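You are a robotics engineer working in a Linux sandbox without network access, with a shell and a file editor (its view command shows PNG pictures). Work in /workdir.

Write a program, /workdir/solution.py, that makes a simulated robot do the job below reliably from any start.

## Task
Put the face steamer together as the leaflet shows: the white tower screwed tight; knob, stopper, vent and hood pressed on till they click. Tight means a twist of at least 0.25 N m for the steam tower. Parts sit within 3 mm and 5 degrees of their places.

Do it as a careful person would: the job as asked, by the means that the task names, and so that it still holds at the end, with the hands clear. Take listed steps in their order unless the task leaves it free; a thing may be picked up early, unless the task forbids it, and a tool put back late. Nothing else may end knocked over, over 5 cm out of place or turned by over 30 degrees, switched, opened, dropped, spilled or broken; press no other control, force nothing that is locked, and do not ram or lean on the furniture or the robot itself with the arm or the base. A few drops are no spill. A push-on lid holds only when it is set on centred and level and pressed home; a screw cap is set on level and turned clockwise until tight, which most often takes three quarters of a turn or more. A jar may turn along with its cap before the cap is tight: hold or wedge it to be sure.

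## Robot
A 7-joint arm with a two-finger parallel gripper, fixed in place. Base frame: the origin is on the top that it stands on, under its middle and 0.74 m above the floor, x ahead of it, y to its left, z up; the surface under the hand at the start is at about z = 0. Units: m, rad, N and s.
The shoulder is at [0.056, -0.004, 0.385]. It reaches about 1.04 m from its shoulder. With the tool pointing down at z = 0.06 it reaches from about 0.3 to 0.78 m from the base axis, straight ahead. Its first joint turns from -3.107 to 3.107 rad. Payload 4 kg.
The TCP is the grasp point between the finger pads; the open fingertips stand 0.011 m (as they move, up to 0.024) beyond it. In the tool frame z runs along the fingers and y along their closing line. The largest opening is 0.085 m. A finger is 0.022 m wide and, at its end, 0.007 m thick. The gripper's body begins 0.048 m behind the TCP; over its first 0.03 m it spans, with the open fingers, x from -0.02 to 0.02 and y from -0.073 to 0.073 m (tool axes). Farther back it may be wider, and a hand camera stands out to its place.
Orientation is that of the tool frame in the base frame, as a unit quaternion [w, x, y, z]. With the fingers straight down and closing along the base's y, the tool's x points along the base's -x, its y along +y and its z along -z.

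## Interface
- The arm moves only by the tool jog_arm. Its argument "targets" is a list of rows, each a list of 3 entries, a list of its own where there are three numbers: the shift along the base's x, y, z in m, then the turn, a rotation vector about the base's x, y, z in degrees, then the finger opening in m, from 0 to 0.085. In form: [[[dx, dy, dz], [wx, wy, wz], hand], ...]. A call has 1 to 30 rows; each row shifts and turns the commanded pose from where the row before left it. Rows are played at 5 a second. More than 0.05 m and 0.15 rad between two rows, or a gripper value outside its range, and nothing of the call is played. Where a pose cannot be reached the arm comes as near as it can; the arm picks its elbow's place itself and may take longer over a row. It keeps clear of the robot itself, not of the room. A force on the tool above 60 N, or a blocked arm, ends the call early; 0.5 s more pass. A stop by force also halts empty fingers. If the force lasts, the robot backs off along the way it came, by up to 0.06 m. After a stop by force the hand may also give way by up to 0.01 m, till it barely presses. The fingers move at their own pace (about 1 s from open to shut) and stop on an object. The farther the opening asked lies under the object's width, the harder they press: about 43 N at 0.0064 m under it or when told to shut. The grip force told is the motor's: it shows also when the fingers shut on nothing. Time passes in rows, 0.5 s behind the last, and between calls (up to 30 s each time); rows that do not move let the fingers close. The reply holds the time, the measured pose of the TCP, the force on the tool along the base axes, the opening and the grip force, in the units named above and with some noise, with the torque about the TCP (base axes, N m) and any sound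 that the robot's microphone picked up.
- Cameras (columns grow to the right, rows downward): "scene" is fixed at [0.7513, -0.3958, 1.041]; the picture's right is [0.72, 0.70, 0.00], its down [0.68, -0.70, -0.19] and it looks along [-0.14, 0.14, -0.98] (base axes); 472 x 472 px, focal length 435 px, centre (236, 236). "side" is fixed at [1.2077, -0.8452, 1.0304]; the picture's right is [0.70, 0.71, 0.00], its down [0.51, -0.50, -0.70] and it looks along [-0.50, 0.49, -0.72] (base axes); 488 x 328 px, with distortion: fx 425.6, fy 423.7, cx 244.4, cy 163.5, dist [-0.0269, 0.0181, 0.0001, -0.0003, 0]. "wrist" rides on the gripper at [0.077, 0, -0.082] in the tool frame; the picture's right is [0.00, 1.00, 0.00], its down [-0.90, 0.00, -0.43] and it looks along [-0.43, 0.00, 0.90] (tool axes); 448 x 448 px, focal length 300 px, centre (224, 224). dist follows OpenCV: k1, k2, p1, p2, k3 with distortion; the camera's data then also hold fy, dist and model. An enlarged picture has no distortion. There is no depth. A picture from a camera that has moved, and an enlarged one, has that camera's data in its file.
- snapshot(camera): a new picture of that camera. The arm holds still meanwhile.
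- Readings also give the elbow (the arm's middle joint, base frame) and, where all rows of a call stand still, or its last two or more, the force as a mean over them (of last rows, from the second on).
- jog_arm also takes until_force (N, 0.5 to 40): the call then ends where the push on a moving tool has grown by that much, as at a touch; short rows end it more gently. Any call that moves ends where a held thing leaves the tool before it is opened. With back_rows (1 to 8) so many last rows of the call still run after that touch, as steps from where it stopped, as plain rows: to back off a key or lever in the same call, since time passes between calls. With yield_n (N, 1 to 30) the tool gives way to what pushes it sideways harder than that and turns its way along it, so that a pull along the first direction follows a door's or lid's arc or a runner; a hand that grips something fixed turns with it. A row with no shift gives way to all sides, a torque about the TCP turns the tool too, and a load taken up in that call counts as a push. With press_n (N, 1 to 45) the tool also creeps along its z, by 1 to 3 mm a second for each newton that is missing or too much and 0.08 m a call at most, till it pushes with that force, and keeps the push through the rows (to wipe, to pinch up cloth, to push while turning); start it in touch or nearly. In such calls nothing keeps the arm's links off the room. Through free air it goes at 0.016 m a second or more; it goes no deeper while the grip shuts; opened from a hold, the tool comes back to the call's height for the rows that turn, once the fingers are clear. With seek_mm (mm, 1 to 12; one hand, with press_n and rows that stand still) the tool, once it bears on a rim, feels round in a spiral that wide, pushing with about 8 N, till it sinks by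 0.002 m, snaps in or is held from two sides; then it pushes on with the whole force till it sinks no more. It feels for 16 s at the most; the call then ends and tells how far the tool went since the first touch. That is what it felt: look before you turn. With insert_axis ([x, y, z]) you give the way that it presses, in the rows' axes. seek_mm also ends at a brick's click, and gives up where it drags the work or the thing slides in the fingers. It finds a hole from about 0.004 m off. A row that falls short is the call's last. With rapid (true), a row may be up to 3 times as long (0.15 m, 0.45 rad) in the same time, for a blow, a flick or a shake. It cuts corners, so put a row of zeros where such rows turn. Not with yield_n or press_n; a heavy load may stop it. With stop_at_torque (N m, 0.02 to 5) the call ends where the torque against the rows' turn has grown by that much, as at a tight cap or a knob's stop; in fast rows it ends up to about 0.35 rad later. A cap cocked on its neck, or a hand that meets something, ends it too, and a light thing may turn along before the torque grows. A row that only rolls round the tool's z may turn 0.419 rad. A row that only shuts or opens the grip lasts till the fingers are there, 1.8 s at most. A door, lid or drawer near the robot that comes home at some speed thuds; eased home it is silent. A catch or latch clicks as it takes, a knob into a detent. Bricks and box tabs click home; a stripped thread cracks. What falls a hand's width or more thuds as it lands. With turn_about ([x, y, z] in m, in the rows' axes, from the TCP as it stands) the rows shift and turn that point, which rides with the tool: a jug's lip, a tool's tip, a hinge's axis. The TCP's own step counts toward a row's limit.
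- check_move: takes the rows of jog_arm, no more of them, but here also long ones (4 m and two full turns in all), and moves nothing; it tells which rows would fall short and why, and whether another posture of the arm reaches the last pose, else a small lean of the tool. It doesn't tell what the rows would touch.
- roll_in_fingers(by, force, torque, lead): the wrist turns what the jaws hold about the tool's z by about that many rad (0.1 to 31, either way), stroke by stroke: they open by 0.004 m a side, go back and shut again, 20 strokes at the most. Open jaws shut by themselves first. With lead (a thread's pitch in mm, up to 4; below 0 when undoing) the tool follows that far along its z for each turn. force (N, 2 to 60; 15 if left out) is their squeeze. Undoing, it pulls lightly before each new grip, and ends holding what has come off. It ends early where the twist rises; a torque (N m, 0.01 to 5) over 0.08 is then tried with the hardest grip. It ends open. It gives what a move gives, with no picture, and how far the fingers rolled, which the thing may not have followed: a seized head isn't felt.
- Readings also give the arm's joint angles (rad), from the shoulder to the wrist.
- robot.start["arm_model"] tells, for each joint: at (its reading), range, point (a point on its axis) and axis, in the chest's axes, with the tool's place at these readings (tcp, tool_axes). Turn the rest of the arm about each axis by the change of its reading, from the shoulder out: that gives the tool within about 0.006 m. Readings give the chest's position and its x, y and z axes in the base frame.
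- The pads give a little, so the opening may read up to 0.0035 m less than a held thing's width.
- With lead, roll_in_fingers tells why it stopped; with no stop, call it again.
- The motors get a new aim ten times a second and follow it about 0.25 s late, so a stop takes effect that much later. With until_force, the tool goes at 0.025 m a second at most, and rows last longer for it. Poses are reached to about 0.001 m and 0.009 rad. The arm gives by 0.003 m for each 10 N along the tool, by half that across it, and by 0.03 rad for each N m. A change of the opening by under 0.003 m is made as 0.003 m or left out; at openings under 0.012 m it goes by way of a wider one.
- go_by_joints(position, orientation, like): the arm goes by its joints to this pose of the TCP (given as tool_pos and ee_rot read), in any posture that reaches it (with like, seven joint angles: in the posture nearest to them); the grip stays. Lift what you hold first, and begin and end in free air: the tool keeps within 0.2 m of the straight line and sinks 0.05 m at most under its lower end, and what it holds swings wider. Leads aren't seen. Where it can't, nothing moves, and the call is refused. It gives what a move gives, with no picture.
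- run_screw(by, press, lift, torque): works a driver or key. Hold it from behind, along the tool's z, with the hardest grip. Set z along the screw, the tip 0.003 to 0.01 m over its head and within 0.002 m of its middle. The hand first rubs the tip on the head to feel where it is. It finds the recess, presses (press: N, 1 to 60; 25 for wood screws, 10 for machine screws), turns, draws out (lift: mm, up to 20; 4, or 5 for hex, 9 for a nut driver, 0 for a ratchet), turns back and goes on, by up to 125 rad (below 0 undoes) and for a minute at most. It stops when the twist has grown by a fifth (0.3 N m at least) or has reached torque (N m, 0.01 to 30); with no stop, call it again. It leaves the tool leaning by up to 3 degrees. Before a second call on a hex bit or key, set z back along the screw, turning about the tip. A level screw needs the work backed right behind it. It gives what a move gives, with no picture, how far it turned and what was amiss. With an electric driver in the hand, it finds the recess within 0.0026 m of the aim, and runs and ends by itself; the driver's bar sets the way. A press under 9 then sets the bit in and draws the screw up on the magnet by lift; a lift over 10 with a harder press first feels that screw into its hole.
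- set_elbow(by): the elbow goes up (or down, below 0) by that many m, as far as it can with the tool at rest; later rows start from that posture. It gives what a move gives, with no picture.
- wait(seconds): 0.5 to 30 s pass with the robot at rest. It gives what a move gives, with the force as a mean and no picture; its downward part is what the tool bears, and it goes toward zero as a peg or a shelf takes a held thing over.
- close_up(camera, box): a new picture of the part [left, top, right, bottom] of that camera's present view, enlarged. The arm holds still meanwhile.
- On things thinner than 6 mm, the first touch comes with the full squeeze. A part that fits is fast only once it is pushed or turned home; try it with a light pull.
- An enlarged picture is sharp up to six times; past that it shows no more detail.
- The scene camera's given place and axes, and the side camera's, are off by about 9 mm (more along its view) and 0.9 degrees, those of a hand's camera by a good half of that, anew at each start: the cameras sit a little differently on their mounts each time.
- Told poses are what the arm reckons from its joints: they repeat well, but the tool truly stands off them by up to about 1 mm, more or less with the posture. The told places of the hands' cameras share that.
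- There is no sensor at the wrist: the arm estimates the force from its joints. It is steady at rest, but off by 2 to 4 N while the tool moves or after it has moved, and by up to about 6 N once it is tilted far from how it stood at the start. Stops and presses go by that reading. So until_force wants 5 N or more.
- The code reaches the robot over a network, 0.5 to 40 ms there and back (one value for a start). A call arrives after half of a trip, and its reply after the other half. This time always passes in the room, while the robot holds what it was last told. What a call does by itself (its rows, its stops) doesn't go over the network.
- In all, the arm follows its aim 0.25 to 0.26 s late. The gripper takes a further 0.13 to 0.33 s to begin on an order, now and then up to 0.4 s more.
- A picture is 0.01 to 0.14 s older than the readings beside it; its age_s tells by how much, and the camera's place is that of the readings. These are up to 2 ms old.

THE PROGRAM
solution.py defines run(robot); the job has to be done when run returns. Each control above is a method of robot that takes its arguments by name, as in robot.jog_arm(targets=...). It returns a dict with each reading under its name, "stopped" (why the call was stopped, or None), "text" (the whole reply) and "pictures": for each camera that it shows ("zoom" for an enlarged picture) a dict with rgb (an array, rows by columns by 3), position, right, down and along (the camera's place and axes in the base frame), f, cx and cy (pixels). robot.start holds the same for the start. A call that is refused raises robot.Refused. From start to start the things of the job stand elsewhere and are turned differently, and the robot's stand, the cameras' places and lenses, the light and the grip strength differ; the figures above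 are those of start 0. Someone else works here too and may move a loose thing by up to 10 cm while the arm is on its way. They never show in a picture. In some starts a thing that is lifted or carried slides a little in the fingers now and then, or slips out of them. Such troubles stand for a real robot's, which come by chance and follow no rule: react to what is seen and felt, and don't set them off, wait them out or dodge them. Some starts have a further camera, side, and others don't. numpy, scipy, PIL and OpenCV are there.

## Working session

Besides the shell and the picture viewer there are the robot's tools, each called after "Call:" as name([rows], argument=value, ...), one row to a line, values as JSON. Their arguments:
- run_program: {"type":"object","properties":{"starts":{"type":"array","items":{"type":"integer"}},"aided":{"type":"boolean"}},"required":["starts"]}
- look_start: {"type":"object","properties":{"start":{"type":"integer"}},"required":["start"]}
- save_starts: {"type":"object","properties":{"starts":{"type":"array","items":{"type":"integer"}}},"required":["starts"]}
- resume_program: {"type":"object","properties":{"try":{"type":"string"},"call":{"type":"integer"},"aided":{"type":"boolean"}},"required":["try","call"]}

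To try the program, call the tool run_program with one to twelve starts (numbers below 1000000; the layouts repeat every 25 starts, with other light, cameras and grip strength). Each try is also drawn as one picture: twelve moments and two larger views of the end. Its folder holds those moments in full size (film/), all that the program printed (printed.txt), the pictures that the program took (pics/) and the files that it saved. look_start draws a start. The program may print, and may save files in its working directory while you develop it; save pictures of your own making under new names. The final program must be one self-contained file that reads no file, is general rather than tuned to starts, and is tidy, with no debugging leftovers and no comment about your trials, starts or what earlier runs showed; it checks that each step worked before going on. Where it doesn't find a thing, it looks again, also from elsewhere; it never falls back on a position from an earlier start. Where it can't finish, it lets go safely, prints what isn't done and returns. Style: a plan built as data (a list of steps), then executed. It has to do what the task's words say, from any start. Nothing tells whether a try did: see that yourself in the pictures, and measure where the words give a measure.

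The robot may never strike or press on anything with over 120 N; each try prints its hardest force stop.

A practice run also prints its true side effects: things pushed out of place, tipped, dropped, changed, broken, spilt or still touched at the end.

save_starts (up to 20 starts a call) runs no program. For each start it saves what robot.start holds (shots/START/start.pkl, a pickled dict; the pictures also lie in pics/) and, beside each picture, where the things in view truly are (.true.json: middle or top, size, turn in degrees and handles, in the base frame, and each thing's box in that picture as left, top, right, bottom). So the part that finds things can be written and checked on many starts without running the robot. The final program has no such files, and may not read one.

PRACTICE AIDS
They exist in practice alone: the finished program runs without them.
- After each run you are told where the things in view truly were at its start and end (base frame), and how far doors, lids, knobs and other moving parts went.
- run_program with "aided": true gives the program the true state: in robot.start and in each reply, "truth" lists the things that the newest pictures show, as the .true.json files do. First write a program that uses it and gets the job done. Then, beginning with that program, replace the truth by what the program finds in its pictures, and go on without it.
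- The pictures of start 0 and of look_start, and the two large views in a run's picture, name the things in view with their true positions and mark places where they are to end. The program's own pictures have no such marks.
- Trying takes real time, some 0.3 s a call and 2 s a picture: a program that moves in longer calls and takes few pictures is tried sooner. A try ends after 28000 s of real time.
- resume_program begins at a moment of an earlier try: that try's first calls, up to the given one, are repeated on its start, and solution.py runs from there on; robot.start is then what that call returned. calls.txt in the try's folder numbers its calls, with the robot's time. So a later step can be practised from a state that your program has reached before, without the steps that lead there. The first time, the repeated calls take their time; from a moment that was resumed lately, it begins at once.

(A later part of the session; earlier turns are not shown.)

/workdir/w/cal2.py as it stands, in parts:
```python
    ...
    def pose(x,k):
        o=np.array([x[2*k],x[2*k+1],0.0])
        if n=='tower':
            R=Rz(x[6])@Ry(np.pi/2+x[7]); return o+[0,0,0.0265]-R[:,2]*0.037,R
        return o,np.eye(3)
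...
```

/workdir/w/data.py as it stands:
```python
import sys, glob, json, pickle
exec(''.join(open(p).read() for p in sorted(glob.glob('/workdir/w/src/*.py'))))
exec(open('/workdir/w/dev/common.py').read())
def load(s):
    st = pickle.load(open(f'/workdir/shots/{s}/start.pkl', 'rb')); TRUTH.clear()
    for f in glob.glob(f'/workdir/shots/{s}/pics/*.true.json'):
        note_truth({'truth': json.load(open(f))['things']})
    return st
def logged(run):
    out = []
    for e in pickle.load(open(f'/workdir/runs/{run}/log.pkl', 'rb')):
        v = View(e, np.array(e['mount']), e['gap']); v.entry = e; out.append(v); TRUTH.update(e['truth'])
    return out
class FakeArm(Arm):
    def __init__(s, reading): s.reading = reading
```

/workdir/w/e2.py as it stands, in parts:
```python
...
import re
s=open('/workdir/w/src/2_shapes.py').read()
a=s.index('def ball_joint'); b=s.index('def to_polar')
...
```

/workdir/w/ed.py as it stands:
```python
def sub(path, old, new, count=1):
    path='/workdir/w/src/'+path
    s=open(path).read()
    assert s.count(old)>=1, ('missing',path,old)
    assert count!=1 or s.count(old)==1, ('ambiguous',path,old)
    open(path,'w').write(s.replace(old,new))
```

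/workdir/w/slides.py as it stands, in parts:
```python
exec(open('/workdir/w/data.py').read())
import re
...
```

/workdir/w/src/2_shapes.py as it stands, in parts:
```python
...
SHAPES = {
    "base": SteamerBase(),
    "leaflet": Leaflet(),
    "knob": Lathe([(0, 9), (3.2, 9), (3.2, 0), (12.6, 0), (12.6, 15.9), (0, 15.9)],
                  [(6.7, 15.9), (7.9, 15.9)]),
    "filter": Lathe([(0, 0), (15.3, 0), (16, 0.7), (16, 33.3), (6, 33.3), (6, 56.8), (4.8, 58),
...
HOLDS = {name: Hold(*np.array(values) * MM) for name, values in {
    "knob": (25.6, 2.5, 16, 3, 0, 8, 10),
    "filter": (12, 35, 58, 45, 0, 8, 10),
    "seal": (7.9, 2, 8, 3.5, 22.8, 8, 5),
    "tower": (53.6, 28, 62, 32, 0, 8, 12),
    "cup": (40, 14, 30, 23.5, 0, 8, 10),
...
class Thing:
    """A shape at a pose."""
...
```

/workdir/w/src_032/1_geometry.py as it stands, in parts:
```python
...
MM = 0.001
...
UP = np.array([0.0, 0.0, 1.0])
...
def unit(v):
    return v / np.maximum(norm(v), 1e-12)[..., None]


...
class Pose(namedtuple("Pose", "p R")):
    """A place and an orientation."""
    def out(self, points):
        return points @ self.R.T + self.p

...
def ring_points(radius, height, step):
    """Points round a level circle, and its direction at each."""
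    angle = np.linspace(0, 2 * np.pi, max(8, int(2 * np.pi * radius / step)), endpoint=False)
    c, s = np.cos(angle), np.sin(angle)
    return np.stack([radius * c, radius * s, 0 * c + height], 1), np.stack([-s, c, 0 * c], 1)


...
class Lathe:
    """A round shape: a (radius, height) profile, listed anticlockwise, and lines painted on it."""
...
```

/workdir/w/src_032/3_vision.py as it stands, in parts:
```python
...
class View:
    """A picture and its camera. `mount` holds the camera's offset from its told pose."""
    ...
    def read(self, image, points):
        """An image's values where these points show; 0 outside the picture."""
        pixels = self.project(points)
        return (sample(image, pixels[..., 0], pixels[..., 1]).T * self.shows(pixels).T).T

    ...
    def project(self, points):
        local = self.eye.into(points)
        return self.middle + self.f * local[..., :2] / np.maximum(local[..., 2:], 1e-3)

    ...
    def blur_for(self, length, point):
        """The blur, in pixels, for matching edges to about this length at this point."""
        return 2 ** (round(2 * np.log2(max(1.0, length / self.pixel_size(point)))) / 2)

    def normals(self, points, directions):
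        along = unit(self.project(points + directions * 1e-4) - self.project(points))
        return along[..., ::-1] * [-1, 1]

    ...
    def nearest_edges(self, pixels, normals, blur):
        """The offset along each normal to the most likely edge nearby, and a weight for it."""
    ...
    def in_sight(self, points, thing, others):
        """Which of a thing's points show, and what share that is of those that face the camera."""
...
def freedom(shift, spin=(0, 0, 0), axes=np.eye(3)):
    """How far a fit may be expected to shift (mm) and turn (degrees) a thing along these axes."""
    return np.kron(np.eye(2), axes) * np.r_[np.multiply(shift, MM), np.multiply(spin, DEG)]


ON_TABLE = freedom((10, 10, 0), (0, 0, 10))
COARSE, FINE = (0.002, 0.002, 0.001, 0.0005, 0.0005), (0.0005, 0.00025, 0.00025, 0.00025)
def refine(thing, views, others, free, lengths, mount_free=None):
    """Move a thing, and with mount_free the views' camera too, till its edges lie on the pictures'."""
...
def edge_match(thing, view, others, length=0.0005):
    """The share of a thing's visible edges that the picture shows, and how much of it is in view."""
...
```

View /tmp/m.png

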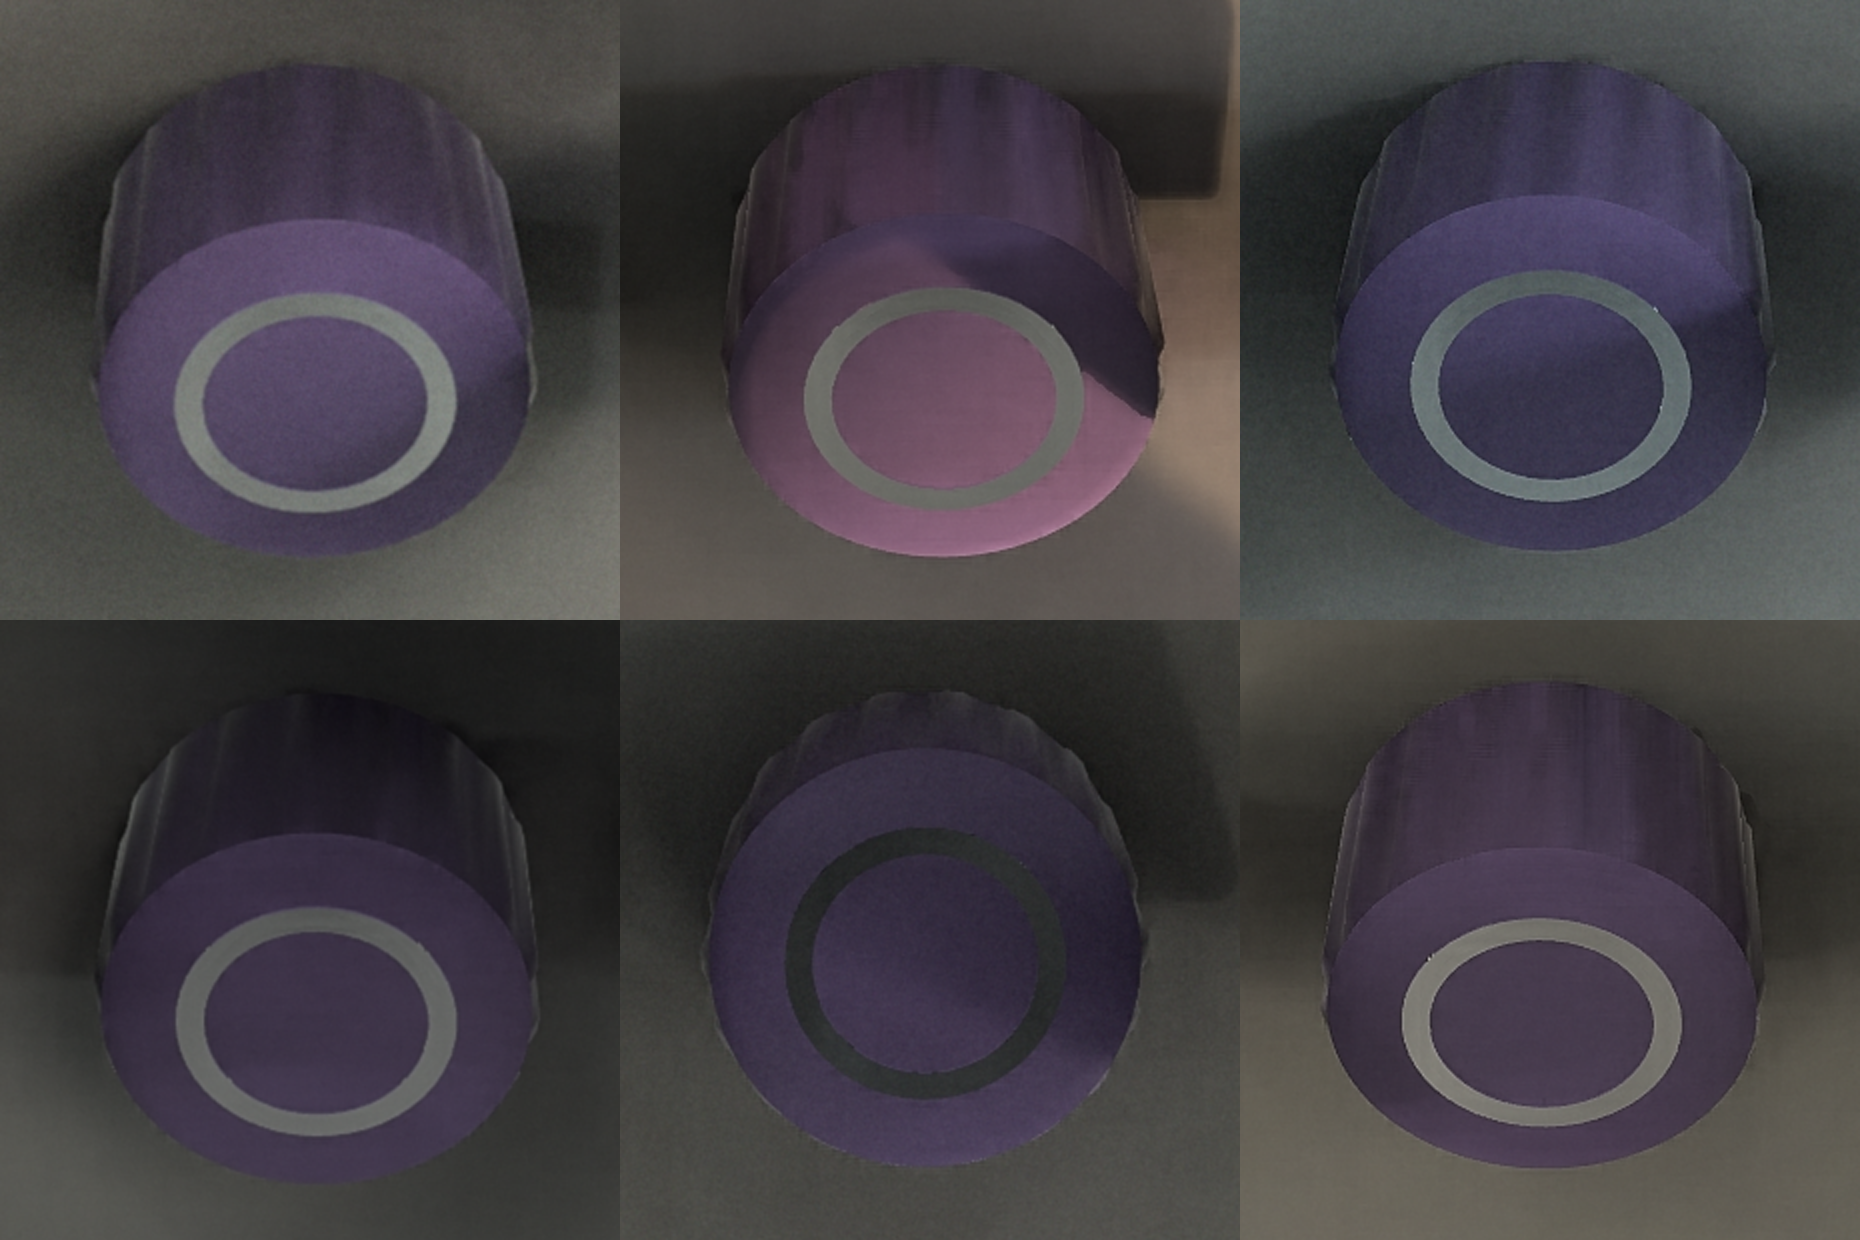

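```bash
cd /workdir; cat > /tmp/k.py <<'E'
exec(open('/workdir/w/data.py').read())
from scipy.optimize import least_squares
E=pickle.load(open('/tmp/knobs.pkl','rb'))
E=[e for i,e in enumerate(E) if i%3<2]
V=[View(e,np.array(e['mount']),e['gap']) for e in E]; P=[Pose(*e['fit'][1]) for e in E]
par=dict(foot=[12.8,0],top=[12.5,15.9],ri=[6.55,16.1],ro=[8.2,16.1])
for it in range(5):
    f,t,ri,ro=[par[k] for k in ('foot','top','ri','ro')]
    SHAPES['knob']=Lathe([(0,9),(3.2,9),(3.2,0),(f[0],0),(t[0],t[1]),(0,t[1])],[ri,ro])
    A={k:[] for k in par}; ms=[]
    for i,v in enumerate(V):
        th=Thing('knob',P[i]); refine(th,[v],[],freedom((10,10,0)),COARSE[2:]+FINE); P[i]=th.pose; ms.append(edge_match(th,v,[])[0])
        for k,(r,z) in par.items():
            pts,d=ring_points(r*MM,z*MM,0.0005); rad=unit(pts*[1,1,0])@th.pose.R.T; pts=th.pose.out(pts); d=d@th.pose.R.T
            ok=v.in_sight(pts+UP*1e-4,th,[])[0]; pts,d,rad=pts[ok],d[ok],rad[ok]
            n=v.normals(pts,d); px=v.project(pts); off,w=v.nearest_edges(px,n,v.blur_for(0.0003,th.centre))
            J=np.c_[((v.project(pts+rad*MM)-px)*n).sum(1),((v.project(pts+UP*MM)-px)*n).sum(1)]
            A[k].append(np.c_[J,off]*w[:,None])
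    for k in par:
        a=np.vstack(A[k]); cols=1 if k=='foot' else 2
        x=least_squares(lambda x:a[:,:cols]@x-a[:,2],np.zeros(cols),loss='cauchy').x
        for j in range(cols): par[k][j]=round(par[k][j]+x[j],2)
    print(np.mean(ms).round(3),np.min(ms).round(2),par)
E
python3 /tmp/k.py; cat w/slides.py
```

```text
0.806 0.74 {'foot': [np.float64(12.83), 0], 'top': [np.float64(12.42), np.float64(15.53)], 'ri': [np.float64(6.46), np.float64(16.31)], 'ro': [np.float64(8.02), np.float64(16.31)]}
0.845 0.78 {'foot': [np.float64(12.84), 0], 'top': [np.float64(12.42), np.float64(15.51)], 'ri': [np.float64(6.46), np.float64(16.31)], 'ro': [np.float64(8.02), np.float64(16.3)]}
0.846 0.78 {'foot': [np.float64(12.85), 0], 'top': [np.float64(12.42), np.float64(15.5)], 'ri': [np.float64(6.46), np.float64(16.3)], 'ro': [np.float64(8.02), np.float64(16.29)]}
0.846 0.78 {'foot': [np.float64(12.86), 0], 'top': [np.float64(12.42), np.float64(15.49)], 'ri': [np.float64(6.46), np.float64(16.29)], 'ro': [np.float64(8.02), np.float64(16.28)]}
0.847 0.78 {'foot': [np.float64(12.86), 0], 'top': [np.float64(12.42), np.float64(15.48)], 'ri': [np.float64(6.46), np.float64(16.28)], 'ro': [np.float64(8.02), np.float64(16.27)]}
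exec(open('/workdir/w/data.py').read())
import re
CASES=[]
for run in sorted(glob.glob('/workdir/runs/03[0-9]*')):
    if not glob.glob(run+'/log.pkl'): continue
    V={v.entry['n']:v for v in logged(run.split('/')[-1])}
    ref=None
    for l in open(run+'/say.txt'):
        m=re.match(r'\[(\d+)\] (in hand|hold) (\w+)',l)
        if not m: continue
        v=V[int(m.group(1))]; T=v.entry['truth'][m.group(3)]
        c=v.tool.into(np.array(T['centre']))
        if m.group(2)=='in hand': ref=(v,c,T,m.group(3)); continue
        if ref is None: continue
        d=(c-ref[1])*1000
        CASES.append(dict(run=run[-11:],name=m.group(3),ref=ref[0].entry,cur=v.entry,d=d,tilt=T['tilt'],line=l))
        if norm(d)>2.2: print(run[-11:],m.group(1),m.group(3),d.round(0),'tilt',ref[2]['tilt'],T['tilt'],'z',round(T['centre'][2]*1000), re.sub(' +',' ',l[l.index('slid'):l.index('err')]))
print(len(CASES))
pickle.dump(CASES,open('/workdir/w/holds.pkl','wb'))
```

```bash
cd /workdir; cat > w/e3.py <<'E'
from ed import sub
sub('2_shapes.py','''    "knob": Lathe([(0, 9), (3.2, 9), (3.2, 0), (12.6, 0), (12.6, 15.9), (0, 15.9)],
                  [(6.7, 15.9), (7.9, 15.9)]),''','''    "knob": Lathe([(0, 9), (3.2, 9), (3.2, 0), (12.85, 0), (12.4, 15.5), (8, 16.25), (0, 16.25)],
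                  [(6.45, 16.25), (8, 16.25)]),''')
E
cd w; python3 e3.py; cd ..; cat > /tmp/k2.py <<'E'
exec(open('/workdir/w/data.py').read())
from scipy.optimize import least_squares
import os
if not os.path.exists('/tmp/sights.pkl'):
    S={}
    for d in sorted(glob.glob('runs/03[12]_start*')):
        for v in logged(d[5:]):
            if 'fit' in v.entry: S.setdefault(v.entry['fit'][0],[]).append(v.entry)
    pickle.dump(S,open('/tmp/sights.pkl','wb'))
S=pickle.load(open('/tmp/sights.pkl','rb'))
for name in sys.argv[1:] or S:
    E=[e for e in S[name] if e['gap']>HOLDS[name].width+0.005][:40]
    rings=SHAPES[name].rings; A=[[] for r in rings]; ms=[]
    for e in E:
        v=View(e,np.array(e['mount']),e['gap']); th=Thing(name,Pose(*e['fit'][1]))
        refine(th,[v],[],ON_TABLE,COARSE[2:]+FINE); ms.append(edge_match(th,v,[])[0])
        for k,(r,z) in enumerate(rings):
            pts,d=ring_points(r,z,0.001); rad=unit(pts*[1,1,0])@th.pose.R.T; pts=th.pose.out(pts); d=d@th.pose.R.T
            ok=v.in_sight(pts,th,[])[0]; pts,d,rad=pts[ok],d[ok],rad[ok]
            if len(pts)<3: continue
            n=v.normals(pts,d); px=v.project(pts); b=v.blur_for(0.0004,th.centre); off,w=v.nearest_edges(px,n,b)
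            J=np.c_[((v.project(pts+rad*MM)-px)*n).sum(1),((v.project(pts+th.pose.R[:,2]*MM)-px)*n).sum(1)]
            A[k].append(np.c_[J,off,np.ones(len(w))]*w[:,None])
    print(name,len(E),np.round(np.percentile(ms,[0,10,50]),2))
    for (r,z),a in zip(rings,A):
        if not a: continue
        a=np.vstack(a); x=least_squares(lambda x:a[:,:2]@x-a[:,2],np.zeros(2),loss='cauchy').x
        print('   (%.1f,%.1f) n%d w%.2f d(%.2f,%.2f)'%(r*1000,z*1000,len(a)/len(E),a[:,3].mean(),*x))
E
python3 /tmp/k2.py
```

```text
knob 28 [0.77 0.8  0.85]
   (12.8,0.0) n40 w0.88 d(0.22,0.67)
   (12.4,15.5) n77 w0.91 d(0.02,-0.03)
   (6.5,16.2) n40 w0.99 d(0.01,0.02)
   (8.0,16.2) n50 w0.99 d(0.02,0.01)
filter 31 [0.04 0.62 0.76]
   (16.0,0.7) n47 w0.76 d(-0.19,-0.12)
   (16.0,33.3) n79 w0.92 d(-0.05,-0.22)
   (6.0,33.3) n20 w0.74 d(0.14,0.60)
   (6.0,56.8) n37 w0.85 d(-0.02,-0.32)
   (4.8,58.0) n30 w0.88 d(0.06,-0.06)
   (16.0,29.9) n47 w0.94 d(-0.11,0.17)
seal 24 [0.7  0.72 0.75]
   (21.5,0.9) n54 w0.96 d(-0.12,-0.16)
   (22.4,0.0) n4 w0.95 d(-0.81,0.41)
   (27.1,0.8) n72 w0.97 d(-0.07,-0.08)
   (27.1,7.2) n140 w0.98 d(-0.08,-0.29)
   (26.3,8.0) n135 w0.93 d(0.01,0.09)
   (22.4,8.0) n111 w0.91 d(-0.15,-0.08)
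   (21.5,7.1) n107 w0.97 d(-0.11,-0.32)
tower 40 [0.49 0.53 0.64]
   (22.3,0.0) n5 w0.90 d(0.45,-2.25)
   (26.8,0.0) n60 w0.88 d(0.15,-0.20)
   (26.8,62.0) n108 w0.87 d(-0.28,-0.32)
   (22.0,62.0) n61 w0.76 d(0.05,0.20)
   (22.0,74.0) n132 w0.86 d(-0.14,-0.69)
   (18.2,74.0) n110 w0.87 d(-0.23,0.12)
   (17.0,72.8) n90 w0.90 d(-0.13,0.04)
   (17.0,56.0) n32 w0.86 d(0.04,-0.14)
   (26.8,16.4) n70 w0.98 d(-0.21,-0.03)
cup 22 [0.61 0.67 0.72]
   (15.8,0.0) n1 w0.94 d(0.63,0.90)
   (16.4,0.6) n42 w0.95 d(0.03,0.57)
   (20.1,22.2) n57 w0.69 d(-0.15,-0.28)
   (20.1,29.9) n126 w0.89 d(-0.13,-0.36)
   (14.5,29.9) n91 w0.94 d(-0.01,0.00)
   (13.2,28.6) n82 w0.98 d(-0.07,0.00)
   (13.2,4.0) n30 w0.51 d(-0.08,-0.02)
wick 40 [0.8  0.84 0.87]
   (12.6,1.2) n39 w0.96 d(-0.05,-0.17)
   (12.6,34.8) n79 w0.97 d(-0.09,-0.17)
   (11.4,36.0) n71 w0.96 d(-0.09,-0.10)
tank 20 [0.57 0.59 0.68]
   (25.2,1.2) n66 w0.96 d(-0.14,0.61)
   (25.2,73.3) n108 w0.87 d(0.10,-0.38)
   (21.6,80.5) n121 w0.69 d(-0.17,0.17)
   (13.2,83.3) n40 w0.72 d(0.20,0.21)
   (13.2,92.0) n78 w0.84 d(-0.14,0.02)
   (10.8,92.0) n65 w0.93 d(0.04,-0.23)
   (10.8,60.0) n10 w0.33 d(0.41,-0.90)
stopper 18 [0.22 0.32 0.7 ]
   (10.6,0.8) n3 w0.75 d(-0.53,-1.29)
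   (15.0,9.0) n41 w0.68 d(-0.27,-0.45)
   (15.0,18.5) n94 w0.82 d(-0.18,-0.28)
   (13.6,19.9) n85 w0.82 d(-0.05,0.04)
vent 16 [0.6  0.62 0.66]
   (22.4,0.0) n0 w0.08 d(-0.18,-3.51)
   (29.0,0.0) n76 w0.91 d(0.15,0.33)
   (29.0,3.0) n100 w0.91 d(0.10,0.11)
   (25.4,3.0) n67 w0.85 d(0.25,1.41)
   (25.4,34.0) n156 w0.88 d(-0.09,0.11)
   (24.4,35.0) n153 w0.82 d(0.32,-0.21)
hood 20 [0.47 0.62 0.72]
   (26.0,0.0) n86 w0.93 d(-0.23,1.05)
   (29.2,0.0) n0 w0.97 d(19.31,43.01)
   (53.2,54.0) n99 w0.94 d(-0.02,-0.10)
   (53.2,65.1) n213 w0.78 d(-0.05,-0.15)
   (52.3,66.0) n210 w0.81 d(-0.01,-0.00)
   (50.2,66.0) n202 w0.85 d(-0.04,-0.30)
   (50.2,53.8) n131 w0.70 d(-0.02,-0.25)
   (26.0,13.8) n147 w0.82 d(-0.19,-0.19)
```

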